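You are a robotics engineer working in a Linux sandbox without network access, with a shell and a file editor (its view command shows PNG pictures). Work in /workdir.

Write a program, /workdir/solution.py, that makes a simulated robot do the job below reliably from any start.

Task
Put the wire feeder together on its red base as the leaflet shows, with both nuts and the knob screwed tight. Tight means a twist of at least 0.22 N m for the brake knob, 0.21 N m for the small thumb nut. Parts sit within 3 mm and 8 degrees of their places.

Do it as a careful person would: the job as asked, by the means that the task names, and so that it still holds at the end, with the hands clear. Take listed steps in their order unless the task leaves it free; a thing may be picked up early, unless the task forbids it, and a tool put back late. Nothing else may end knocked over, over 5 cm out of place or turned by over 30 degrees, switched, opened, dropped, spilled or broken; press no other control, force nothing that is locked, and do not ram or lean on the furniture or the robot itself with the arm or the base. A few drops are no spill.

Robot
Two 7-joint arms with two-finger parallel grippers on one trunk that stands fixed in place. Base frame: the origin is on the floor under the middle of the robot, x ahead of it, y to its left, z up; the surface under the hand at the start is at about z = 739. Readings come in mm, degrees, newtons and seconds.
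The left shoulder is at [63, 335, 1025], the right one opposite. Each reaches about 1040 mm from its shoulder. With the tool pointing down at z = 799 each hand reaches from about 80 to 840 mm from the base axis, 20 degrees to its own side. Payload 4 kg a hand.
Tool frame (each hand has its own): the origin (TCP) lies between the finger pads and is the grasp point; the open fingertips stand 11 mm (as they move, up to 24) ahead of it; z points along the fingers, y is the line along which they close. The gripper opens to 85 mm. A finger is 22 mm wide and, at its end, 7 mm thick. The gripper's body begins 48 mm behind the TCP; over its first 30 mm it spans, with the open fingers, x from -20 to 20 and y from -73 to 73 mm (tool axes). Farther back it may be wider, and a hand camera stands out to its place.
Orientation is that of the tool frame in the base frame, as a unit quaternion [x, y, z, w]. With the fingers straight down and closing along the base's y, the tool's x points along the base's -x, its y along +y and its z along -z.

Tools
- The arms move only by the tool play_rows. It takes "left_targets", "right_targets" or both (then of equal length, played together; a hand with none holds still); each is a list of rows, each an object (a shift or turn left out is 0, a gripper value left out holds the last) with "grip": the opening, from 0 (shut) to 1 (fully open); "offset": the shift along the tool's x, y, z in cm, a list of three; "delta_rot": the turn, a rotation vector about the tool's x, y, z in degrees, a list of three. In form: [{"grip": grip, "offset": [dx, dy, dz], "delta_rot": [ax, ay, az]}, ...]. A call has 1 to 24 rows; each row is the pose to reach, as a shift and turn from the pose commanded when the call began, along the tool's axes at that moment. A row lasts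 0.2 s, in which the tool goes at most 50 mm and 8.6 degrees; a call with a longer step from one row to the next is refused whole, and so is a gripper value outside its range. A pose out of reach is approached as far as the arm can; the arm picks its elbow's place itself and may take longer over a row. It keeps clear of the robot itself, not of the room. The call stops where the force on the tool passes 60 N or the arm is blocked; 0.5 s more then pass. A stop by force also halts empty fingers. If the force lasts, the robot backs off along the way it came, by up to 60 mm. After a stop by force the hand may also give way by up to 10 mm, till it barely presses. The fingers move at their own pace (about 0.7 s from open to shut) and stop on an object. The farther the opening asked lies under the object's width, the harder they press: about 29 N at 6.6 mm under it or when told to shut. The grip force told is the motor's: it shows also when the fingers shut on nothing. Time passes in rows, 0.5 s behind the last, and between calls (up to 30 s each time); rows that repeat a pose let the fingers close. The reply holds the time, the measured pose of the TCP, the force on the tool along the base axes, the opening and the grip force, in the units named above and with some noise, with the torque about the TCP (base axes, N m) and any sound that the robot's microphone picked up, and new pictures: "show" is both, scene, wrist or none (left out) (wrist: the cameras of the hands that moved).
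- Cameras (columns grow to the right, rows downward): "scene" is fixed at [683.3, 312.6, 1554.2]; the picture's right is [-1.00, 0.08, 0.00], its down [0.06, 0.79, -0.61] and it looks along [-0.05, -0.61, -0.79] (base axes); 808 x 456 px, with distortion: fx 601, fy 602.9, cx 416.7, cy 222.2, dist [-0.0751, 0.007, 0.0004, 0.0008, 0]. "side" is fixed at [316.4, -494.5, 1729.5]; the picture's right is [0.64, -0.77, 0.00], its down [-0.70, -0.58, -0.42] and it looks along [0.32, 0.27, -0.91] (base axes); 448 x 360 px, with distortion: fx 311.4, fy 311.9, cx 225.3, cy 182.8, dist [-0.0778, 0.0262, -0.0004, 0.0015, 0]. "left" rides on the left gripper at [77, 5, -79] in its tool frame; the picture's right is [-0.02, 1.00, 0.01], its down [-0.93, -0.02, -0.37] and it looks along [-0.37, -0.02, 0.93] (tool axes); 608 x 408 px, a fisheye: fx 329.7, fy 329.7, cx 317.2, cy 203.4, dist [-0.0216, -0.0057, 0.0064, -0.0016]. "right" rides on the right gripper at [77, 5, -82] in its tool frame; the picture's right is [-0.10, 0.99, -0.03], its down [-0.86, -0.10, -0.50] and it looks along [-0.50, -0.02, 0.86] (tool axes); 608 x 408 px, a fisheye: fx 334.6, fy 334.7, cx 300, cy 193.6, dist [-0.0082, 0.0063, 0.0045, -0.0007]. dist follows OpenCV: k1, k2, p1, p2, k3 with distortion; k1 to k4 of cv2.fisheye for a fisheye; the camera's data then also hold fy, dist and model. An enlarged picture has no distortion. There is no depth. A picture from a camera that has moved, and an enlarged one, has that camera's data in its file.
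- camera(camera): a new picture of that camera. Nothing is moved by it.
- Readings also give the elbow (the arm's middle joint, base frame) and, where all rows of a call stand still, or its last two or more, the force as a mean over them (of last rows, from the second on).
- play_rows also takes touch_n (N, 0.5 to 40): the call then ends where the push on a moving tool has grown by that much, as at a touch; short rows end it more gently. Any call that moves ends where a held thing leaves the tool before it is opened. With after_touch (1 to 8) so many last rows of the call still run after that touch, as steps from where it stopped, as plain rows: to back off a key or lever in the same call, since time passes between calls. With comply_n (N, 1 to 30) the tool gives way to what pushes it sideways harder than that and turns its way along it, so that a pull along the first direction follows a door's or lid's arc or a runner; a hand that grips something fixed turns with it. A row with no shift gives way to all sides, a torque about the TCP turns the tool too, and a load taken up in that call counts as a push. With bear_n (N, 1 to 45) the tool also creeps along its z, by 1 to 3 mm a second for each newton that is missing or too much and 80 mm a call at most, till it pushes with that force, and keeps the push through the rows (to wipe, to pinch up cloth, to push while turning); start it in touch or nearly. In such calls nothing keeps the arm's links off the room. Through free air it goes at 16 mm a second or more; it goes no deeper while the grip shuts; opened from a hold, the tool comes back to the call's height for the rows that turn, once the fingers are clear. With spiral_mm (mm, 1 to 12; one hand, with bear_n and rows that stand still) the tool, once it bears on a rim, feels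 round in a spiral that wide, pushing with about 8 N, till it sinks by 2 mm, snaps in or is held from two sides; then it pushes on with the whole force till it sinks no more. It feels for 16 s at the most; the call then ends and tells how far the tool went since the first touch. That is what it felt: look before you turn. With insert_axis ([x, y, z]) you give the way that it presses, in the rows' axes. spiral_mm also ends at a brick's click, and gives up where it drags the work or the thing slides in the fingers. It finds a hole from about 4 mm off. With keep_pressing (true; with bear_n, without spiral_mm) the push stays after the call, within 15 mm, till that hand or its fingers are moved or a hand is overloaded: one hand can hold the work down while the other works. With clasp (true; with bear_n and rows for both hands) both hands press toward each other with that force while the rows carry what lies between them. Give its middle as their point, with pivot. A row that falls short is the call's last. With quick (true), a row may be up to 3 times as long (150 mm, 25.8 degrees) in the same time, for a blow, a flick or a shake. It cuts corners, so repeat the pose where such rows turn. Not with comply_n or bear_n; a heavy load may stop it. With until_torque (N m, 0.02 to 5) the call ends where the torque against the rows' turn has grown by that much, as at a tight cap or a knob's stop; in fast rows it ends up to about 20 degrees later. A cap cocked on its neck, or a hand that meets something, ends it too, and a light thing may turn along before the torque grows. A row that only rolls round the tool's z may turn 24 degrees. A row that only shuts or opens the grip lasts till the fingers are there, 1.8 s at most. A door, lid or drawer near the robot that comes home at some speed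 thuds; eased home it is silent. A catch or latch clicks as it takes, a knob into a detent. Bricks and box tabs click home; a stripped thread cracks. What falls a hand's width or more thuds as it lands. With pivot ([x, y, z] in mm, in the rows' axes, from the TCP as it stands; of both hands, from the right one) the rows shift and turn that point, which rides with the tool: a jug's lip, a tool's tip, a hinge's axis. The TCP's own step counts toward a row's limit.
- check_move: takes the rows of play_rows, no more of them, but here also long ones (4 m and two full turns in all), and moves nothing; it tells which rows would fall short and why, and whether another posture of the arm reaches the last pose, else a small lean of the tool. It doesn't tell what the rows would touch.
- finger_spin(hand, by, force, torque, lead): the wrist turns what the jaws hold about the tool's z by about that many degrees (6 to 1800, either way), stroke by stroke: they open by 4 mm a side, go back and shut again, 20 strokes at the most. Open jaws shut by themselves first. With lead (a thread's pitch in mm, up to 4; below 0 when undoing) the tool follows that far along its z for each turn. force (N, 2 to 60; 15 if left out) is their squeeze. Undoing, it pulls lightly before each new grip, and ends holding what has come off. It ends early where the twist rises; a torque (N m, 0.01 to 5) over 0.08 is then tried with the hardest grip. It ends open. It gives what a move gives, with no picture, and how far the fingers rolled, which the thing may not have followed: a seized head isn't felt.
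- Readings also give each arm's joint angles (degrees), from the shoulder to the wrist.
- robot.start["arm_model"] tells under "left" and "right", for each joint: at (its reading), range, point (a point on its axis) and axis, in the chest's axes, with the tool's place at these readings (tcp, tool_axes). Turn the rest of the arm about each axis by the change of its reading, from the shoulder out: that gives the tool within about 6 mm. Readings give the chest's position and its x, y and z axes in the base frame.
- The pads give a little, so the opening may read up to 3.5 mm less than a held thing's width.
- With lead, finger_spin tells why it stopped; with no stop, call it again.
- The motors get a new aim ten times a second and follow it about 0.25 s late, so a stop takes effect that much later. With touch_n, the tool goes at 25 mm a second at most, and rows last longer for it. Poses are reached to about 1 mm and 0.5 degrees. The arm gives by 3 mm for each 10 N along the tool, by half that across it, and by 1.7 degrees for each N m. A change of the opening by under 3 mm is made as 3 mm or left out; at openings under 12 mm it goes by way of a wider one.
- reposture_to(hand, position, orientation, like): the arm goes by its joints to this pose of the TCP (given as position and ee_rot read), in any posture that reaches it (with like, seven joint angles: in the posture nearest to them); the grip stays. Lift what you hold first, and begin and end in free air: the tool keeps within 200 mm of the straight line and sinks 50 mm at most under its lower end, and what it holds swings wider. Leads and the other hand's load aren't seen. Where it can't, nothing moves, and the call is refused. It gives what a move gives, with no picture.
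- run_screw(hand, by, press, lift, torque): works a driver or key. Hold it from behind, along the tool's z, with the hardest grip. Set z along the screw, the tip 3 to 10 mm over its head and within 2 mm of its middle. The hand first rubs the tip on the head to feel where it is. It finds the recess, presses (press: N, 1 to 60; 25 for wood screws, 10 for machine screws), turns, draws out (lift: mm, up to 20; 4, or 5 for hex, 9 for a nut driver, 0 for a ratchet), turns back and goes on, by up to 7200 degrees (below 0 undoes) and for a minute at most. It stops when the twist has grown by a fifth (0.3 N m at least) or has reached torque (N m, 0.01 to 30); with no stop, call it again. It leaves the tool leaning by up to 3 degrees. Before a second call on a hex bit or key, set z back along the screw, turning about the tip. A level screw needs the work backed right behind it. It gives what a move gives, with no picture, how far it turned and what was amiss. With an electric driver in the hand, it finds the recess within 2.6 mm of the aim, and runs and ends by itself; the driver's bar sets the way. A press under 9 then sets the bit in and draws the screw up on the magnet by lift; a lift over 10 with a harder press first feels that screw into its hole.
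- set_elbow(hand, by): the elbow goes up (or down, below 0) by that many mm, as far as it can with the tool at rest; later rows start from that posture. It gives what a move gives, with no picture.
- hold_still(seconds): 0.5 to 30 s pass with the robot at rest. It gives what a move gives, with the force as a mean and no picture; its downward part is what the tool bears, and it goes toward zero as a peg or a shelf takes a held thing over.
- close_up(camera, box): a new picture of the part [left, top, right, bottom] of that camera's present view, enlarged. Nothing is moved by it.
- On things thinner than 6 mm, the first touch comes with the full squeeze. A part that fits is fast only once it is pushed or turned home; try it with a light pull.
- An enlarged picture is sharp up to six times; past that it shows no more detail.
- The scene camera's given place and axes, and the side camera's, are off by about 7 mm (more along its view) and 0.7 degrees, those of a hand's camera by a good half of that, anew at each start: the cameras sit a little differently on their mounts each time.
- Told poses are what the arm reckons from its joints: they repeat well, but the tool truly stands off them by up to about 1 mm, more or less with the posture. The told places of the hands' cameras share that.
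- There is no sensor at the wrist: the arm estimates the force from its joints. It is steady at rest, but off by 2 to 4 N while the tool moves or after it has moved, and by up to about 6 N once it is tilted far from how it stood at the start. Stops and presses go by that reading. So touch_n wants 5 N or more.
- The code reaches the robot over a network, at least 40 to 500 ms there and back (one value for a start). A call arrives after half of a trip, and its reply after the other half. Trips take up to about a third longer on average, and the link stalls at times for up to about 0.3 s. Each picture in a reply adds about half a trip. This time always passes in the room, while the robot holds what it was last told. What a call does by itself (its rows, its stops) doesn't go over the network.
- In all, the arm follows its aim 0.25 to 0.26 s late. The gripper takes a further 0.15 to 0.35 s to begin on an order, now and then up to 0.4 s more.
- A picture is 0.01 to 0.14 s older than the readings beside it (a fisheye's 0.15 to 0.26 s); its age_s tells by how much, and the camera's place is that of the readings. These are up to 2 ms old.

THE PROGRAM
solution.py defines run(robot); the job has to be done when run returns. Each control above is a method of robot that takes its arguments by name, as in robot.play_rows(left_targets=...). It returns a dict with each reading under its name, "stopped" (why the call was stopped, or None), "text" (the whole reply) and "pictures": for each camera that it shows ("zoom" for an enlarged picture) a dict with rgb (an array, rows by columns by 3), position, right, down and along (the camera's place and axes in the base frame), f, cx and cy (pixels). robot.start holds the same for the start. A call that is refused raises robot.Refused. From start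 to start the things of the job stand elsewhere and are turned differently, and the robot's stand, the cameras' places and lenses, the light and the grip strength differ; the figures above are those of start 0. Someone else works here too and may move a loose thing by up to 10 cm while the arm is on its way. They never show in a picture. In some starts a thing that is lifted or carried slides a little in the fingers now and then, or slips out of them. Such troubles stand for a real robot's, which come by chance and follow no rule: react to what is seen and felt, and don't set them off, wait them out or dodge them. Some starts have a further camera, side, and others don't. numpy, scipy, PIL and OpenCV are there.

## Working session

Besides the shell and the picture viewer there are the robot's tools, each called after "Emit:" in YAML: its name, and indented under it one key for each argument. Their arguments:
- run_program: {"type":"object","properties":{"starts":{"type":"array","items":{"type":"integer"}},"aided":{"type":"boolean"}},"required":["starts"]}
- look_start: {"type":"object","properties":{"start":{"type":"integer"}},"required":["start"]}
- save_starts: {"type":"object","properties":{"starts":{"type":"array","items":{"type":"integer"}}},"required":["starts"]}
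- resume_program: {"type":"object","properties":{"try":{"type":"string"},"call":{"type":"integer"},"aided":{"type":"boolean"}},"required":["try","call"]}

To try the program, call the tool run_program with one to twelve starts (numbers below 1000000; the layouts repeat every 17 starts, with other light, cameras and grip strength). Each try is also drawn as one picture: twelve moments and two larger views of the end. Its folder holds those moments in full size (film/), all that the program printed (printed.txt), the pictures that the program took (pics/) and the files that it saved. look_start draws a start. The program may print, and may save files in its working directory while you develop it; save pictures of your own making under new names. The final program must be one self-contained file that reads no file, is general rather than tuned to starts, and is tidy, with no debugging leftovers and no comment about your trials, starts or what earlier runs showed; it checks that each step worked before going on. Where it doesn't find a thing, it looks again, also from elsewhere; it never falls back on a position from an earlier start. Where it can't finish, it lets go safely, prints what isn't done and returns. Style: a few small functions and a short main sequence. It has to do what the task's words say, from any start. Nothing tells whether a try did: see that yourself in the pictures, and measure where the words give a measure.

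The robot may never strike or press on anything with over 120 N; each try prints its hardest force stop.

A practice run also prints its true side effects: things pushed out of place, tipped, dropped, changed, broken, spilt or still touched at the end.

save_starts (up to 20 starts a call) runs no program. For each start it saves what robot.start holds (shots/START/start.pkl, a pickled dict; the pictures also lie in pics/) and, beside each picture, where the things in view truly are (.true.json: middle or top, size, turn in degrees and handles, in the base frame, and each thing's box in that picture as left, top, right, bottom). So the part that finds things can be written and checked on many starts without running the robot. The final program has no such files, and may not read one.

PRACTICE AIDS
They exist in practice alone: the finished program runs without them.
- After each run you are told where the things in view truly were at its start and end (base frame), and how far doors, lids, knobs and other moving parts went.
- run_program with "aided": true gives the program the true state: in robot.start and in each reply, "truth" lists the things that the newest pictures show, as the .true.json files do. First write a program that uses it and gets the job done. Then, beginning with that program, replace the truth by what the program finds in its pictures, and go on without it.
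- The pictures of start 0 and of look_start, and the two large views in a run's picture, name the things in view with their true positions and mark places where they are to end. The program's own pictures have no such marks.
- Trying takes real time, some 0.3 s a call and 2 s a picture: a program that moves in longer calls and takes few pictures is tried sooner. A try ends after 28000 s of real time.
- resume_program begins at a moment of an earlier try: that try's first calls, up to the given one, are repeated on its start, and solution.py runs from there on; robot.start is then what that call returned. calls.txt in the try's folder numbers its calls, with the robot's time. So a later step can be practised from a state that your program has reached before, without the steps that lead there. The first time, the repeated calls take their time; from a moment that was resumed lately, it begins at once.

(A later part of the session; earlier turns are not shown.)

```bash
cd /workdir && ls dev src runs && cat dev/build.sh && wc -l src/*.py
```

```text
dev:
ba0.py
ba1.py
both.sh
build.sh
cal0.npy
dims.py
fitlib.py
knurl.py
mech.py
mont.py
nutz.py
off.py
p_survey.py
parts0.pkl
probe_lib.py
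sol.py
t_parts.py
t_plan.py
t_relief.py
t_show.py
t_stat.py
t_why.py
truth.py

runs:
005_start1
005_start13
005_start3
005_start7
006_start0
007_start0
008_start0
009_start0
010_start0
011_start0
012_start0
014_start0
014_start1
014_start2
014_start3
014_start4
014_start5
014_start6
014_start7
014_start8
015_start10
015_start11
015_start12
015_start13
015_start14
015_start15
015_start16
015_start9

src:
10_geometry.py
20_kit.py
30_view.py
40_hand.py
50_base.py
60_room.py
70_parts.py
80_bench.py
90_planning.py
92_handling.py
99_main.py
#!/bin/sh
# usage: build.sh [extra files appended after src]
cd /workdir; cat src/*.py > dev/sol.py; cat src/*.py "$@" > solution.py
   83 src/10_geometry.py
   76 src/20_kit.py
  116 src/30_view.py
  134 src/40_hand.py
   77 src/50_base.py
   78 src/60_room.py
   79 src/70_parts.py
  114 src/80_bench.py
  131 src/90_planning.py
  144 src/92_handling.py
   27 src/99_main.py
 1059 total
```

```bash
cd /workdir && cat src/10_geometry.py src/20_kit.py src/30_view.py
```

```text
"""Assembles the wire feeder on its red base, in the order of the leaflet.

Lengths are in mm and angles in degrees; a pose is a 4 x 4 matrix in the robot's base frame.
The kit is described at its nominal size; the pose of a thing also holds the kit's measured scale.
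"""
import functools
import itertools
import math
from dataclasses import dataclass

import cv2
import numpy as np
from numpy.linalg import inv, norm
from scipy import ndimage
from scipy.optimize import least_squares
from scipy.spatial import cKDTree
from scipy.spatial.transform import Rotation


class Setback(Exception):
    """A step did not work out; it may be tried again after a new look."""


# ---------------------------------------------------------------- geometry

def pose(shift=(0, 0, 0), turn=(0, 0, 0), scale=1.0):
    T = np.eye(4)
    T[:3, :3] = scale * cv2.Rodrigues(np.radians(np.array(turn, float)))[0]
    T[:3, 3] = shift
    return T


def moved(T, points):
    return np.asarray(points, float) @ T[:3, :3].T + T[:3, 3]


def nudged(T, shift=(0, 0, 0), turn=(0, 0, 0), scale=1.0):
    """T shifted, and turned about its own origin, along the base axes."""
    return pose(T[:3, 3] + shift, turn, scale) @ pose(-T[:3, 3]) @ T


def lifted(T, by):
    return nudged(T, (0, 0, by))


def apart(A, B):
    return norm(A[:3, 3] - B[:3, 3])


def bearing(v):
    return math.degrees(math.atan2(v[1], v[0]))


def wrapped(angle):
    return (angle + 180) % 360 - 180


def unit(v):
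    return v / norm(v, axis=-1, keepdims=True)


def tool_pose(position, heading, tilt=0.0):
    """Fingers down, the camera on the side of `heading`, the fingers then swung that way by `tilt`."""
    return pose(position, (0, 0, heading)) @ pose(turn=(180, 0, 0)) @ pose(turn=(0, tilt, 0))


def lathe(*rings, at=(0, 0)):
    """Points of upright circles, each given as (radius, height)."""
    a = np.linspace(0, 2 * np.pi, 48, endpoint=False)
    return np.concatenate([np.c_[at[0] + r * np.cos(a), at[1] + r * np.sin(a), 0 * a + z] for r, z in rings])


def block(x, y, z):
    return np.array(list(itertools.product(x, y, z)), float)


def filled(corners, step):
    """Points all over the faces of a block."""
    low, high = corners.min(0), corners.max(0)
    grid = block(*(np.linspace(a, b, math.ceil((b - a) / step) + 1) for a, b in zip(low, high)))
    return grid[((grid == low) | (grid == high)).any(1)]


# ---------------------------------------------------------------- the kit

TABLE_GUESS = 739.0
PLATE_TOP = 10.0
COLLAR_RADIUS = 8.0
PLATE = block((-137.2, 137.2), (-44.65, 44.65), (2.8, 9.8))
PINS = [(-2.75 + 20 * i, -11.5 if i % 2 else 11.5) for i in range(5)]
POSTS = [(-14.75, -22.0), (89.25, -22.0)]
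SOCKETS = [(-46.75, 0.0), (121.25, 0.0)]
SPINDLE = [(-94.75, 0.0)]
SOCKET_WALLS = [block((x - 9.3, x + 9.3), (-12.3, 12.3), (9.8, 19.8)) for x, _ in SOCKETS]
SHOULDERS = [lathe((6, 33), at=at) for at in POSTS]
BASE_OUTLINES = [(PLATE, 1)] + [(solid, -1) for solid in SOCKET_WALLS + SHOULDERS]
BASE_POINTS = np.concatenate(
    [filled(solid, 4) for solid in [PLATE] + SOCKET_WALLS]
    + [lathe(*((radius, z) for z in range(top, 10, -3)), at=at)[::6]
       for places, radius, top in ((PINS, 3, 32), (POSTS, 6, 33), (POSTS, 3, 52), (SPINDLE, 5, 72)) for at in places])


@dataclass(eq=False)
class Kind:
    """One step of the leaflet. A part's frame lies at its middle, with z up as it is to sit."""
    name: str
    size: tuple
    bore: float          # the radius of its holes
    colour: tuple        # warmth, greenness and brightness against the table
    places: list         # where it goes on the base
    seat: float          # the height of its underside there
    mouth: float         # the height at which its pin or socket begins
    toe: float           # how far over its underside the fingertips take it
    holes: tuple = ((0, 0),)
    collar: float = 0.0  # the height of a narrow collar under it
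    pitch: float = 0.0
    twist: float = 0.0   # what makes it tight, in N m

    def __post_init__(self):
        self.half = x, y, z = np.array(self.size) / 2
        self.round = x == y
        self.body = block((-x, x), (-y, y), (-z, z))
        self.points = filled(self.body, 3)
        if self.round:
            self.body = lathe((x, self.collar + 0.5 - z), (x, z - 0.6), (x - 0.6, z))
            self.points = lathe(*((x, level) for level in np.linspace(-z, z, 6)), (0.6 * x, z))
        self.outlines = [(solid, 0) for solid in [self.body] + [lathe((self.bore, z - 0.8), at=at) for at in self.holes]]
        sides = [] if x > 4 * z else [(0, 90, 0)] if self.round else [(0, 90, 0), (90, 0, 0)]
        self.faces = [pose(turn=turn) for turn in [(0, 0, 0)] + sides]


@dataclass(eq=False)
class Part:
    kind: Kind
    T: np.ndarray

    @property
    def way_up(self):
        """1 when upright, 0 on its side, -1 upside down."""
        return round(self.T[2, 2])

    @property
    def points(self):
        return moved(self.T, self.kind.points)


LEAFLET = [
    Kind("brass bush", (14, 14, 10), 3.4, (0.8, 0.2, -0.15), PINS, seat=10, mouth=32.4, toe=2),
    Kind("roller", (22, 22, 12), 3.4, (-1.0, 0, 0.15), PINS, seat=20, mouth=32.4, toe=4.5),
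    Kind("wire guide", (12, 18, 34), 0, (0, 0, 0.4), SOCKETS, seat=10, mouth=20, toe=17, holes=()),
    Kind("cover", (131, 55, 8), 3.7, (0.9, 0.12, -0.1), [(37.25, -4)], seat=33, mouth=52, toe=1.5, holes=((-52, -18), (52, -18))),
    Kind("thumb nut", (26, 26, 13.5), 3.35, (0, 0, 0), POSTS, seat=41, mouth=52, toe=5, collar=3.5, pitch=1.0, twist=0.21),
    Kind("cork ring", (44, 44, 9), 5.5, (0.7, 0.12, 0.05), SPINDLE, seat=10, mouth=72, toe=2),
    Kind("spool", (52, 52, 30), 5.5, (0, 0, 0.4), SPINDLE, seat=19, mouth=72, toe=2),
    Kind("pressure ring", (36, 36, 9), 5.5, (0, 0, 0.1), SPINDLE, seat=49, mouth=72, toe=2),
    Kind("brake knob", (34, 34, 14), 4.35, (0, 0, -0.85), SPINDLE, seat=58, mouth=72, toe=5, collar=4, pitch=1.25, twist=0.22),
]


# ---------------------------------------------------------------- pictures

def camera_pose(picture):
    T = pose(picture["position"])
    T[:3, :3] = Rotation.from_matrix(np.c_[picture["right"], picture["down"], picture["along"]]).as_matrix()
    return T


def warped(image, H, size, border=cv2.BORDER_CONSTANT):
    return cv2.warpPerspective(image, H, size, flags=cv2.WARP_INVERSE_MAP | cv2.INTER_LINEAR, borderMode=border)


def redness(rgb):
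    return (rgb[..., 0] - rgb[..., 1]) / (rgb[..., 0] + rgb[..., 1] + 20)


class View:
    """An enlarged picture of a hand's camera."""

    def __init__(self, hand, picture):
        self.hand, self.told = hand, camera_pose(picture)
        self.rgb = cv2.GaussianBlur(picture["rgb"].astype(np.float32), (0, 0), 0.7)
        self.shade = np.log(self.rgb.min(2) + 25)
        self.brightness = np.median(self.rgb[::8, ::8].max(2))
        self.K = np.array([[picture["f"], 0, picture["cx"]], [0, picture["f"], picture["cy"]], [0, 0, 1]])
        self.tool = self.told @ inv(hand.mount)
        self.clear = np.zeros(self.rgb.shape[:2], np.uint8)
        self.clear[4:-4, 4:-4] = 1
        for solid in finger_blocks(hand.width):
            self.hide(self.tool, solid, hand.doubt)

    @property
    def T(self):
        return self.told @ self.hand.correction

    def pixels(self, points):
        p = moved(inv(self.T), points) @ self.K.T
        return p[..., :2] / np.maximum(p[..., 2:], 1)

    def from_plane(self, z):
        """The homography from (x, y) at height z to pixels."""
        P = self.K @ inv(self.T)[:3]
        return np.c_[P[:, :2], P[:, 2] * z + P[:, 3]]

    def colours(self, uv):
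        return cv2.remap(self.rgb, uv.astype(np.float32), None, cv2.INTER_LINEAR, borderMode=cv2.BORDER_REPLICATE)

    def tones(self, points):
        """The colours at these points, as shares of the table's."""
        return (self.colours(self.pixels(points)[None])[0] / self.hand.tint + 10) / (self.brightness + 10)

    def hide(self, T, solid, margin):
        corners = self.pixels(moved(T, solid + margin * np.sign(solid - solid.mean(0))))
        cv2.fillConvexPoly(self.clear, cv2.convexHull(corners.clip(-3e4, 3e4).astype(np.int32)), 0)

    def shows(self, uv):
        u, v = uv.clip(0, np.array(self.clear.shape[::-1]) - 1).astype(int).T
        return self.clear[v, u] > 0

    def outline(self, T, solid):
        """Points of a convex solid along its outline, with the outline's outward normals in the picture."""
        uv = self.pixels(moved(T, solid))
        i = cv2.convexHull(uv.astype(np.float32), returnPoints=False)[:, 0]
        j = np.roll(i, -1)
        side = uv[j] - uv[i]
        length = norm(side, axis=1) + 1e-9
        ends = np.cumsum(length)
        way = np.linspace(0, ends[-1], int(np.clip(ends[-1] / 5, 24, 240)), endpoint=False)
        k = np.searchsorted(ends, way, side="right")
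        rest = ((ends[k] - way) / length[k])[:, None]
        points = solid[i[k]] * rest + solid[j[k]] * (1 - rest)
        seen = self.shows(self.pixels(moved(T, points)))
        return points[seen], (np.c_[side[k, 1], -side[k, 0]] / length[k, None])[seen]

    def edges(self, uv, normals, reach, red_inside):
        """How far along each normal the best edge lies (NaN: none); red_inside is 1, -1, or 0 for any edge."""
        t = np.arange(-reach - 3, reach + 4)
        rgb = self.colours(uv[:, None] + normals[:, None] * t[:, None])
        slope = norm(rgb[:, 3:-1] - rgb[:, 1:-3], axis=2)
        before, here, after = slope[:, :-2], slope[:, 1:-1], slope[:, 2:]
        merit = np.sqrt(here)
        if red_inside:
            merit = red_inside * (redness(rgb[:, 1:-5]) - redness(rgb[:, 5:-1])) - 0.1
        merit = merit * (here >= np.maximum(before, after)) * (here > 6) * np.exp(-0.5 * (t[3:-3] / reach) ** 2)
        exact = t[3:-3] + 0.5 * (before - after) / np.minimum(before - 2 * here + after, -1e-6)
        return np.where(merit.max(1) > 0, exact[np.arange(len(uv)), merit.argmax(1)], np.nan)


def fit_outlines(views, outlines, place, slack, reaches):
    """Adjusts the parameters of place(x) till the outlines lie on edges in all views.

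    `slack` is how far each parameter may be expected to go from zero.
    Returns the pose and the share of each outline that lies on an edge.
    """
    x, slack = np.zeros(len(slack)), np.array(slack, float)

    def misses(x):
        T = place(x)
        return [((view.pixels(moved(T, points)) - found) * normals).sum(1) for view, points, normals, found, _ in pairs]

    for reach in reaches:
        T, pairs = place(x), []
        for view, (number, (solid, red_inside)) in itertools.product(views, enumerate(outlines)):
            points, normals = view.outline(T, solid)
            if len(points):
                uv = view.pixels(moved(T, points))
                found = uv + normals * view.edges(uv, normals, reach, red_inside)[:, None]
                pairs.append((view, points, normals, found, number))
        x = least_squares(lambda x: np.nan_to_num(np.concatenate(misses(x) + [x / slack])), x,
                          loss="cauchy", f_scale=reach / 5, x_scale=slack, max_nfev=15).x
    hits = np.zeros((len(outlines), 2))
    for pair, miss in zip(pairs, misses(x)):
        hits[pair[-1]] += (abs(miss) < 0.6 * reaches[-1]).sum(), len(miss)
    return place(x), hits[:, 0] / np.maximum(hits[:, 1], 1)
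```

```bash
cd /workdir && cat src/40_hand.py src/50_base.py
```

```text
# ---------------------------------------------------------------- the arms

UPPER_ARM, FOREARM, WRIST_TO_TCP = 420.8, 314.4, 309.5
FULLY_OPEN = 85.0


def fingertip(width):
    """How far ahead of the TCP the fingertips are at this opening."""
    return math.sqrt(57.5 ** 2 - (width / 2 - 5.5) ** 2) - 33.1


def finger_blocks(width):
    w, tip = width / 2, fingertip(width)
    one = [block((-11, 11), (w, w + 7), (tip - 38, tip)),
           block((-8, 8), (w + 7, w + 13), (tip - 38, tip - 6)),
           block((-15, 15), (w, w + 31), (tip - 60, tip - 38)),
           block((-20, 20), (0, max(64, w + 31)), (-90, min(tip - 60, -48)))]
    return one + [solid * (1, -1, 1) for solid in one]


@functools.cache
def hand_points(width):
    """Points all over the fingers, the gripper's body, its cameras and the wrist."""
    body = [block((-38, 38), (-38, 38), (-340, -90)), block((-54, -32), (-20, 20), (-119, -81)),
            block((38, 100), (-19, 19), (-120, -78)), block((38, 76), (-47, 47), (-168, -133))]
    return np.concatenate([filled(solid, np.interp(solid[:, 2].max(), (-90, 0), (10, 3.5))) for solid in finger_blocks(width) + body])


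class Hand:
    def __init__(self, robot, side):
        self.robot, self.side, self.sign = robot, side, 1 if side == "left" else -1
        self.shoulder = np.array([60.0, 330.0 * self.sign, robot.start["chest position"][2]])
        self.note(robot.start)
        self.aim = self.T
        place = (330, 520, 1100) if side == "left" else (380, -230, 1100)
        self.rest = tool_pose(place, self.outward(place))
        self.lens = robot.start["pictures"][side]
        self.mount = inv(self.T) @ camera_pose(self.lens)
        self.correction, self.doubt, self.tint = np.eye(4), 7.0, np.ones(3)

    def note(self, reply):
        self.T = pose(reply[self.side + "_position"])
        self.T[:3, :3] = Rotation.from_quat(reply[self.side + "_ee_rot"]).as_matrix()
        self.width, self.joints = reply[self.side + "_width"], np.array(reply[self.side + "_joint angles"])
        self.twist, self.stopped = reply[self.side + "_ft_torque"][2], reply["stopped"]

    def posture(self, T):
        """The joint angles for a tool pose with the elbow straight up, or None if it is out of reach."""
        arm = moved(T, (0, 0, -WRIST_TO_TCP)) - self.shoulder
        span, swing = norm(arm), bearing(arm)
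        if not 360 < span < 726:
            return None
        lift = math.degrees(math.acos(arm[2] / span)
                            - math.acos((UPPER_ARM ** 2 + span ** 2 - FOREARM ** 2) / (2 * UPPER_ARM * span)))
        elbow = math.degrees(math.acos((span ** 2 - UPPER_ARM ** 2 - FOREARM ** 2) / (2 * UPPER_ARM * FOREARM)))
        R = pose(turn=(0, -lift - elbow, 0)) @ pose(turn=(0, 0, -swing)) @ T
        roll = (bearing(R[:, 2]) + 90) % 180 - 90
        R = pose(turn=(0, 0, -roll)) @ R
        bend, spin = bearing((R[2, 2], R[0, 2])), bearing((-R[1, 1], -R[1, 0]))
        if abs(bend) > 110 or abs(spin) > 150:
            return None
        return np.array([-self.sign * swing, lift, 0, elbow, self.sign * roll, bend, self.sign * spin])

    def tool_at(self, joints):
        a, b, c, d, e, f, g = joints * (-self.sign, 1, self.sign, 1, self.sign, 1, self.sign)
        T = pose(self.shoulder)
        for roll, bend, length in ((a, b, UPPER_ARM), (c, d, FOREARM), (e, f, WRIST_TO_TCP)):
            T = T @ pose(turn=(0, 0, roll)) @ pose(turn=(0, bend, 0)) @ pose((0, 0, length))
        return T @ pose(turn=(0, 0, g + 180))

    def outward(self, point):
        return bearing(np.asarray(point)[:2] - self.shoulder[:2])

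    def drawn_back(self, T, z, reach):
        """The pose raised to at least z and brought within `reach` of the shoulder."""
        arm = T[:2, 3] - self.shoulder[:2]
        return nudged(T, (*(unit(arm) * min(0, reach - norm(arm))), max(0, z - T[2, 3])))

    def sweep(self, postures):
        """The tool's poses between these postures."""
        for a, b in zip(postures, postures[1:]):
            count = math.ceil((abs(b - a) * (1, 1, 1, 1, 0.5, 0.5, 0.15)).max() / 1.5)
            yield from (self.tool_at(joints) for joints in np.linspace(a, b, count + 1)[1:-1])

    def swing_to(self, T):
        """A long move, made by the joints so that the elbow stays up and off the walls."""
        self.note(self.robot.reposture_to(
            hand=self.side, position=T[:3, 3].tolist(), like=self.posture(T).tolist(),
            orientation=Rotation.from_matrix(T[:3, :3]).as_quat().tolist()))
        self.aim = self.T if self.stopped else T
        if self.stopped:
            raise Setback(f"the arm was stopped: {self.stopped}")

    def park(self):
        self.swing_to(self.rest)

    def play(self, rows, **options):
        self.note(self.robot.play_rows(**{self.side + "_targets": rows}, **options))
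        step = pose(10 * np.array(rows[-1].get("offset", (0, 0, 0))), rows[-1].get("delta_rot", (0, 0, 0)))
        self.aim = self.T if self.stopped else self.aim @ step

    def glide_to(self, T, step=25.0, rest=0, **options):
        """A short straight move."""
        way = inv(self.aim) @ T
        shift, turn = way[:3, 3], Rotation.from_matrix(way[:3, :3]).as_rotvec(degrees=True)
        count = int(np.clip(math.ceil(max(norm(shift) / step, norm(turn) / 6)), 1, 24 - rest))
        shares = np.minimum(np.arange(1, count + rest + 1) / count, 1)
        self.play([{"offset": (shift * s / 10).round(2).tolist(), "delta_rot": (turn * s).round(1).tolist()}
                   for s in shares], **options)

    def feel_for_hole(self):
        self.play([{}] * 10, bear_n=8, spiral_mm=3)
        self.aim = nudged(self.aim, (self.T - self.aim)[:3, 3])

    def grip(self, width):
        self.play([{"grip": min(float(width) / FULLY_OPEN, 1.0)}])

    def look(self, middle, radius):
        """An enlarged picture of a ball round `middle`, taken once the arm is at rest."""
        self.note(self.robot.hold_still(seconds=0.5))
        p = moved(inv(self.T @ self.mount @ self.correction), middle)
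        size, f = np.array(self.lens["rgb"].shape[1::-1]), self.lens["f"]
        uv = (self.lens["cx"], self.lens["cy"]) + f * unit(p[:2]) * math.atan2(norm(p[:2]), p[2])
        uv = np.clip(uv, 20, size - 20)
        half = np.minimum(f * math.atan2(radius, norm(p)), np.minimum(uv, size - uv))
        box = np.r_[uv - half, uv + half].astype(int).tolist()
        return View(self, self.robot.close_up(camera=self.side, box=box)["pictures"]["zoom"])

    def viewpoint(self, target, distance, heading, tilt):
        """The tool pose that has the target this far from the camera, in the part of its view free of fingers."""
        T = tool_pose(target, heading, tilt)
        return T @ pose(-self.mount[:3, 3] - distance * unit(np.array([-0.22, 0, 1])))


# ---------------------------------------------------------------- finding the base

MAP_CORNER, MAP_SIZE = np.array([200, -860]), (1000, 1400)


def flattened(view, z):
    """The picture laid onto the level z as a map of one pixel a mm, and where that map is valid."""
    H = view.from_plane(z) @ np.array([[1, 0, MAP_CORNER[0]], [0, 1, MAP_CORNER[1]], [0, 0, 1.0]])
    return warped(view.rgb, H, MAP_SIZE), warped(view.clear, H, MAP_SIZE)


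def scan_table(hand, variant):
    """Overlapping pictures of the whole work area; each variant takes them from other places."""
    views, columns = [], list(enumerate(np.linspace(-1, 1, 7)))
    for x_eye, x_target, row in ((400, 500, columns), (540, 820, columns[::-1])):
        for number, across in row:
            stagger = 35 * (-1) ** (number + variant)
            eye = np.array([x_eye + stagger, -10 + 230 * across, TABLE_GUESS + 450 + 30 * (variant % 3)])
            target = np.array([x_target, -130 + 470 * across, TABLE_GUESS])
            sight = target - eye
            tilt = 12 + math.degrees(math.acos(-unit(sight)[2]))
            T = hand.viewpoint(target, norm(sight), bearing(sight), tilt)
            if hand.posture(T) is not None:
                hand.swing_to(T)
                views.append(hand.look(target, 0.55 * norm(sight)))
    return views


def spot_base(views):
    """The place, direction (but for a half turn) and scale of the long red plate."""
    maps = [flattened(view, TABLE_GUESS + PLATE_TOP) for view in views]
    red = sum((redness(rgb) - np.median(redness(rgb)[valid > 0]) > 0.16) * valid for rgb, valid in maps)
    mask = (red > 0.5 * sum(valid for _, valid in maps)).astype(np.uint8)
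    found = []
    for contour in cv2.findContours(mask, cv2.RETR_EXTERNAL, cv2.CHAIN_APPROX_SIMPLE)[0]:
        middle, (a, b), angle = cv2.minAreaRect(contour)
        if 220 < max(a, b) < 340 and 65 < min(a, b) < 125:
            guess = pose((*(MAP_CORNER + middle), TABLE_GUESS), (0, 0, angle + 90 * (b > a)), max(a, b) / 275)
            found.append((cv2.contourArea(contour) / (a * b), guess))
    if not found:
        raise Setback("the red base is not in sight")
    return max(found, key=lambda item: item[0])[1]


def find_base(views):
    guess = spot_base(views)
    fits = [fit_outlines(views, BASE_OUTLINES, lambda x: nudged(guess, x[:3], (0, 0, flip + x[3]), 1 + x[4]),
                         (10, 10, 10, 5, 0.05), (20, 12, 8)) for flip in (0, 180)]
    return max(fits, key=lambda fit: fit[1].sum())[0]


def find_base_again(views, base):
    seen = spot_base(views)
    turn = (bearing(seen[:, 0]) - bearing(base[:, 0]) + 90) % 180 - 90
    guess = nudged(base, (*(seen - base)[:2, 3], 0), (0, 0, turn))
    return fit_outlines(views, BASE_OUTLINES, lambda x: nudged(guess, (x[0], x[1], 0), (0, 0, x[2])), (10, 10, 5), (20, 10, 5))[0]


def calibrate(hand, base, far_views):
    """Looks at the base from all sides, and finds how the camera truly sits and where the base is."""
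    middle, views = moved(base, (0, 0, PLATE_TOP)), list(far_views)
    for distance, turn, tilt in ((240, 135, 0), (310, 45, 0), (240, -45, 0), (260, -80, 45), (310, -135, 0)):
        hand.swing_to(hand.viewpoint(middle, distance, hand.outward(middle) + turn, tilt))
        views.append(hand.look(middle, 160))

    def place(x):
        hand.correction = pose(x[5:8], x[8:])
        return nudged(base, x[:3], (0, 0, x[3]), 1 + x[4])

    base, support = fit_outlines(views, BASE_OUTLINES, place, (10, 10, 10, 5, 0.05, 5, 5, 5, 1, 1, 1), (24, 14, 8, 4, 3))
    if support.mean() < 0.5:
        raise Setback("the pictures of the base do not agree")
    table = np.median([view.rgb[::8, ::8] for view in views[len(far_views):]], (0, 1, 2))
    hand.doubt, hand.tint = 0.7, table / table.max()
    return base
```

```bash
cd /workdir && cat src/60_room.py src/70_parts.py src/80_bench.py
```

```text
# ---------------------------------------------------------------- what is in the way

AMPLE, SCANT = 12.0, 2.5


def blurred(image, sigma):
    return cv2.GaussianBlur(image, (0, 0), sigma)


def relief(views, table):
    """Points on the edges of all that stands on the table: along each ray, the level at which the views agree."""
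    eye = pose(np.mean([view.T[:3, 3] for view in views], 0), (180, 0, 0)) @ pose(turn=(0, 32, 0))
    P, size, details = np.array([[260, 0, 300], [0, 260, 380], [0, 0, 1]]) @ inv(eye)[:3], (580, 840), []
    for view in views:
        detail = blurred(view.shade, 1.0) - blurred(view.shade, 2.2)
        details.append(view.clear * detail / np.sqrt(blurred(detail ** 2, 3) + 0.005 ** 2))
    levels = table + np.arange(-20, 300, 4)
    best, usual, level, picture = np.zeros((4, *size[::-1]), np.float32)
    for z in levels:
        count, total, power = np.zeros((3, *size[::-1]), np.float32)
        for view, detail in zip(views, details):
            H = view.from_plane(z) @ inv(np.c_[P[:, :2], P[:, 2] * z + P[:, 3]])
            layer = warped(detail, H, size)
            count += layer != 0
            total += layer
            power += layer ** 2
        agreement = blurred((total ** 2 - power) / np.maximum(count - 1, 1), 2) / (blurred(power, 2) + 0.05 * count + 0.3)
        usual += np.maximum(agreement, 0) / len(levels)
        better = agreement > best
        best[better], level[better], picture[better] = agreement[better], z, (total / (count + 0.01))[better]
    sure = np.where((best > 0.55) & (usual < 0.4 * best), level, 0).astype(np.int16)
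    cv2.filterSpeckles(sure, 0, 90, 5)
    v, u = np.nonzero((sure > 0) & (np.hypot(*np.gradient(picture)) > 0.45))
    rays = np.c_[u, v, np.ones(len(u))] @ inv(P[:, :3]).T
    points = eye[:3, 3] + rays * ((level[v, u] - eye[2, 3]) / rays[:, 2])[:, None]
    return points[np.unique(points // 3, axis=0, return_index=True)[1]]


def walls_in(points, table, base):
    """The walls along the table's right and far edges, as rows (a, b, c) with a x + b y + c > 0 on this side."""
    edges = points[abs(points[:, 2] - table) < 10, :2]
    right, lines = edges[edges[:, 1] < base[1, 3] - 100], []
    for angle in np.radians(np.arange(-30, 30, 0.25)):
        inward = np.array([-math.sin(angle), math.cos(angle)])
        counts, offsets = np.histogram(right @ inward, np.arange(-1500, 500, 2))
        counts = np.convolve(counts, np.ones(5), "same")
        lines.append((counts.max(), *inward, -offsets[counts.argmax()] - 3))
    _, a, b, c = max(lines)
    return np.array([[a, b, c], [-b, a, np.percentile(edges @ (b, -a), 99) - 10]])


def standing(points, table):
    """Those points that are joined to the table; the others are mismatches."""
    points = points[points[:, 2] > table + 6]
    cells = tuple(((points - points.min(0)) // 12).astype(int).T)
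    grid = np.zeros(np.max(cells, 1) + 1, bool)
    grid[cells] = True
    groups = ndimage.label(grid, np.ones((3, 3, 3)))[0][cells]
    return points[np.isin(groups, groups[points[:, 2] < table + 45])]


class Obstacles:
    def __init__(self, points, walls, table):
        self.tree, self.walls, self.table = cKDTree(points), walls, table

    def distances(self, points, most):
        to_things = self.tree.query(points, distance_upper_bound=most)[0]
        to_walls = (points[:, :2] @ self.walls[:, :2].T + self.walls[:, 2]).min(1)
        return np.minimum(np.minimum(to_things, to_walls), most)

    def room(self, T, shape):
        """The least free space round points that ride with the tool; those far up the hand need more."""
        points, margin = moved(T, shape), 0.07 * np.clip(10 - shape[:, 2], 0, 250)
        if (points[:, 2] - self.table < 0.6 * margin - 0.5).any():
            return -math.inf
        return min((self.distances(points, 30) - margin).min(), AMPLE)


# ---------------------------------------------------------------- finding the parts

def edge_directions(shade):
    """The doubled direction of the edges as a vector, of length near 1 on the crest of a clear edge."""
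    gx, gy = (cv2.Sobel(shade, cv2.CV_32F, *order, scale=1 / 8) for order in ((1, 0), (0, 1)))
    power = gx * gx + gy * gy
    return np.array([gx * gx - gy * gy, 2 * gx * gy]) / (cv2.dilate(power, np.ones((5, 5))) + 0.022 ** 2)


def stencil(part, level, slant, cell):
    """The edge directions of a part's outline and holes, cast at a slant onto a level."""
    reach, total = int(1.1 * norm(part.kind.half) * (1 + 2 * norm(slant)) / cell) + 3, 0
    outlines = part.kind.outlines if part.way_up else part.kind.outlines[:1]
    weights = [1.0] + [0.35] * (len(outlines) - 1)
    for weight, (solid, _) in zip(weights, outlines):
        points, image = moved(part.T, solid) - (*part.T[:2, 3], level), np.zeros((8 * reach + 4,) * 2, np.float32)
        corners = 4 * ((points[:, :2] + slant * points[:, 2:]) / cell + reach) + 2
        cv2.fillConvexPoly(image, cv2.convexHull(corners.astype(np.int32)), 1.0)
        edges = edge_directions(cv2.resize(image, None, fx=0.25, fy=0.25, interpolation=cv2.INTER_AREA))
        total = total + weight / sum(weights) * edges / norm(edges, axis=0).sum()
    return total


def hues(views, points):
    """The warmth, greenness and brightness at these points against the table's, as logarithms."""
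    shown = [view for view in views if view.shows(view.pixels(points)).mean() > 0.5] or views
    red, green, blue = np.log(np.median([view.tones(points) for view in shown], 0)).T
    return np.c_[red - blue, green - (red + blue) / 2, np.max([red, green, blue], 0)]


def colour_likeness(views, part):
    """Near 1 if the colour is right and no leaves grow from the thing, as from a hub of the other kit."""
    face = moved(part.T, 0.72 * part.kind.points)
    face[:, 2] = part.points[:, 2].max() if part.way_up else part.T[2, 3]
    miss = (np.median(hues(views, face), 0) - part.kind.colour) / (0.25 + 0.35 * abs(part.kind.colour[0]), 0.3, 0.6)
    leaves = hues(views, part.T[:3, 3] + lathe((24, 0)))[:, 1] > 0.4
    return math.exp(-(miss ** 4).sum()) * (not (leaves & np.roll(leaves, 24)).any())


def matches(views, kind, lying, reach, cell):
    """Scored sightings of a kind of part, within `reach` of the pose `lying` and on the same face."""
    sample, size = Part(kind, lying), (int(2 * reach / cell),) * 2
    grid = np.array([[cell, 0, lying[0, 3] - reach], [0, cell, lying[1, 3] - reach], [0, 0, 1]])
    level = lying[2, 3] if kind.round and not sample.way_up else sample.points[:, 2].max() - 0.5
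    edges, count = 0, 0
    for view in views:
        H = view.from_plane(level) @ grid
        shown = warped(view.clear, H, size)
        edges, count = edges + shown * edge_directions(warped(view.shade, H, size, cv2.BORDER_REPLICATE)), count + shown
    edges /= np.maximum(count, min(len(views), 3))
    sight = lying[:3, 3] - views[0].T[:3, 3]
    slant = sight[:2] / -sight[2] * (len(views) == 1)
    span = 1 if kind.round and sample.way_up else 360 if len(kind.holes) > 1 else 180
    poses = [nudged(lying, turn=(0, 0, turn)) for turn in np.arange(0, span, math.degrees(2.2 * cell / kind.half.max()))]
    best, which = np.zeros(size, np.float32), np.zeros(size, int)
    for number, T in enumerate(poses):
        score = sum(cv2.filter2D(e, -1, s) for e, s in zip(edges, stencil(Part(kind, T), level, slant, cell)))
        which[score > best], best = number, np.maximum(best, score)
    peaks = np.argwhere((best > 0.15) & (best == cv2.dilate(best, np.ones((21, 21)))))
    for v, u in sorted(peaks, key=lambda peak: -best[tuple(peak)])[:60]:
        part = Part(kind, nudged(poses[which[v, u]], (u * cell - reach, v * cell - reach, 0)))
        yield best[v, u] * colour_likeness(views, part), part


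def wrong_way_round(view, part):
    """Whether a guide's green band, or a nut's collar, shows that its ends are the other way round."""
    kind, top = part.kind, part.kind.half[2]
    if not kind.holes and not part.way_up:
        band = kind.points[kind.points[:, 2] == top]
        greens = [max(hues([view], moved(part.T, band * (0.7, 0.7, share)))[:, 1].mean() for share in end * np.linspace(0.4, 1, 20))
                  for end in (1, -1)]
        return greens[1] > greens[0]
    if kind.collar and part.way_up:
        ends = [fit_outlines([view], [(lathe((radius, top - 0.3)), 0), kind.outlines[1]], lambda x: nudged(part.T, (*x, 0)),
                             (2, 2), (16, 8, 4))[1][0] for radius in (COLLAR_RADIUS,)]
        return ends[0] > 0.5
    return False


# ---------------------------------------------------------------- the work bench

DETOURS = [(0, 1100), (110, 1100), (110, 800), (110, 700), (160, 620), (160, 520), (240, 620), (330, 500)]


class Bench:
    """What is known of the base, of the parts and of all that is in the way."""

    def __init__(self, hand):
        self.hand, self.base, self.surveys, self.stale = hand, None, 0, True
        self.loose, self.fitted, self.empty_places, self.hold = [], [], [], None

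    @property
    def seated(self):
        return [Part(part.kind, self.base @ part.T) for part in self.fitted]

    def survey(self, wanted):
        """Looks over the whole table; the `wanted` kind is sought on all its faces."""
        if self.base is None:
            self.hand.park()
        else:
            self.travel(self.hand.rest)
        if not self.hold:
            self.hand.grip(FULLY_OPEN)
        self.surveys += 1
        views = scan_table(self.hand, self.surveys - 1)
        if self.base is None:
            self.base = calibrate(self.hand, find_base(views), views)
            self.table, self.scale = self.base[2, 3], norm(self.base[:3, 0])
            self.front = moved(self.base, PLATE)[:, 0].min()
        else:
            self.base = find_base_again(views, self.base)
        self.loose = self.sightings(views, wanted)
        points = relief(views, self.table)
        points = points[(abs(moved(inv(self.base), points)[:, :2]) > PLATE[-1, :2] + 8).any(1)]
        for part in self.loose:
            points = points[cKDTree(part.points).query(points)[0] > 12 + 0.15 * part.kind.half.max()]
        self.walls = walls_in(points, self.table, self.base)
        self.others = standing(points[(points[:, :2] @ self.walls[:, :2].T + self.walls[:, 2] > 25).all(1)], self.table)
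        self.stale = False

    def resting(self, kind, face, xy, level):
        T = pose((*xy, level), scale=self.scale) @ face
        return lifted(T, level - moved(T, kind.points)[:, 2].min())

    def sightings(self, views, wanted):
        """The likeliest loose parts, of each kind as many as are not yet on the base."""
        missing = {kind: len(kind.places) - sum(part.kind is kind for part in self.fitted) for kind in LEAFLET}
        found, parts = [], []
        for kind in filter(missing.get, LEAFLET):
            for face in kind.faces if kind is wanted else kind.faces[:1]:
                lying = self.resting(kind, face, (650, -160), self.table)
                for score, part in matches(views, kind, lying, 650, max(1, kind.half.max() / 30)):
                    doubts = sum(apart(part.T, T) < 10 for T in self.empty_places) + (not part.way_up)
                    found.append((score * 0.7 ** (doubts + (apart(part.T, self.base) / 520) ** 6), score, part))
        for _, score, part in sorted(found, key=lambda item: -item[0]):
            alone = all(apart(part.T, other.T) > 5 + other.kind.half[1] for other in parts + self.seated)
            if score > 0.18 and alone and missing[part.kind]:
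                missing[part.kind] -= 1
                parts.append(part)
        return parts

    def inspect(self, part):
        """Takes a close look at a loose part and puts its pose right; True if it lay about as expected."""
        kind, level = part.kind, part.points[:, 2].min()
        view = self.hand.look(part.T[:3, 3], kind.half.max() + 30)
        found = [(score * (1 if seen.way_up else 0.85), seen) for face in kind.faces for score, seen in matches(
            [view], kind, self.resting(kind, face, part.T[:2, 3], level), 1.5 * kind.half.max() + 25, max(0.4, kind.half.max() / 50))]
        score, seen = max(found, key=lambda item: item[0], default=(0, None))
        if score < 0.2:
            self.empty_places.append(part.T)
            raise Setback(f"the {kind.name} is not where it was seen")
        seen.T, support = fit_outlines([view], kind.outlines[:3 if seen.way_up else 1],
                                       lambda x: nudged(seen.T, (x[0], x[1], 0), (0, 0, x[2])), (2, 2, 3), (10, 6, 4))
        expected = apart(seen.T, part.T) < 6 and abs(seen.way_up) == abs(part.way_up)
        part.T = seen.T @ pose(turn=(180 * wrong_way_round(view, seen), 0, 0))
        self.front = min(self.front, part.T[0, 3])
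        return expected

    def check_base(self, seat):
        """Finds the base anew from where the hand is; False if it is not where it was."""
        view = self.hand.look(moved(self.base, (*seat[:2, 3], PLATE_TOP)), 150)
        for part in self.seated + [Part(self.hold.load.kind, view.tool @ self.hold.load.T)]:
            view.hide(part.T, part.kind.points, 1.5)
        base, support = fit_outlines([view], BASE_OUTLINES, lambda x: nudged(self.base, (x[0], x[1], 0), (0, 0, x[2])),
                                     (2, 2, 1), (16, 8, 4, 3))
        if support[0] > 0.6:
            self.base = base
        return support[0] > 0.6

    def obstacles(self, without=None):
        parts = [part.points for part in self.loose + self.seated if part is not without]
        return Obstacles(np.concatenate([self.others, moved(self.base, BASE_POINTS)] + parts), self.walls, self.table)

    def travel(self, goal, opening=0):
        """Takes the hand to about `goal` by the most direct way on which it and its load clear everything."""
        hand, obstacles = self.hand, self.obstacles()
        if opening and abs(opening - hand.width) > 2:
            hand.grip(opening)
        if apart(hand.aim, goal) < 6 and abs(hand.aim - goal)[:3, :3].max() < 0.06:
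            return
        shape = np.concatenate([hand_points(round(hand.width))] + ([self.hold.load.points] if self.hold else []))
        needed = min(obstacles.room(hand.aim, shape), obstacles.room(goal, shape), 10) - 2
        for height, reach in DETOURS:
            way = [hand.aim] + [hand.drawn_back(T, self.table + height, reach) for T in (hand.aim, goal)] + [goal]
            way = [T for before, T in zip(way, way[1:]) if not np.allclose(before, T)]
            postures = [hand.joints] + [hand.posture(T) for T in way]
            if all(q is not None for q in postures) and all(obstacles.room(T, shape) > needed for T in hand.sweep(postures)):
                for T in way:
                    hand.swing_to(T)
                return
        raise Setback("there is no free way for the hand")
```

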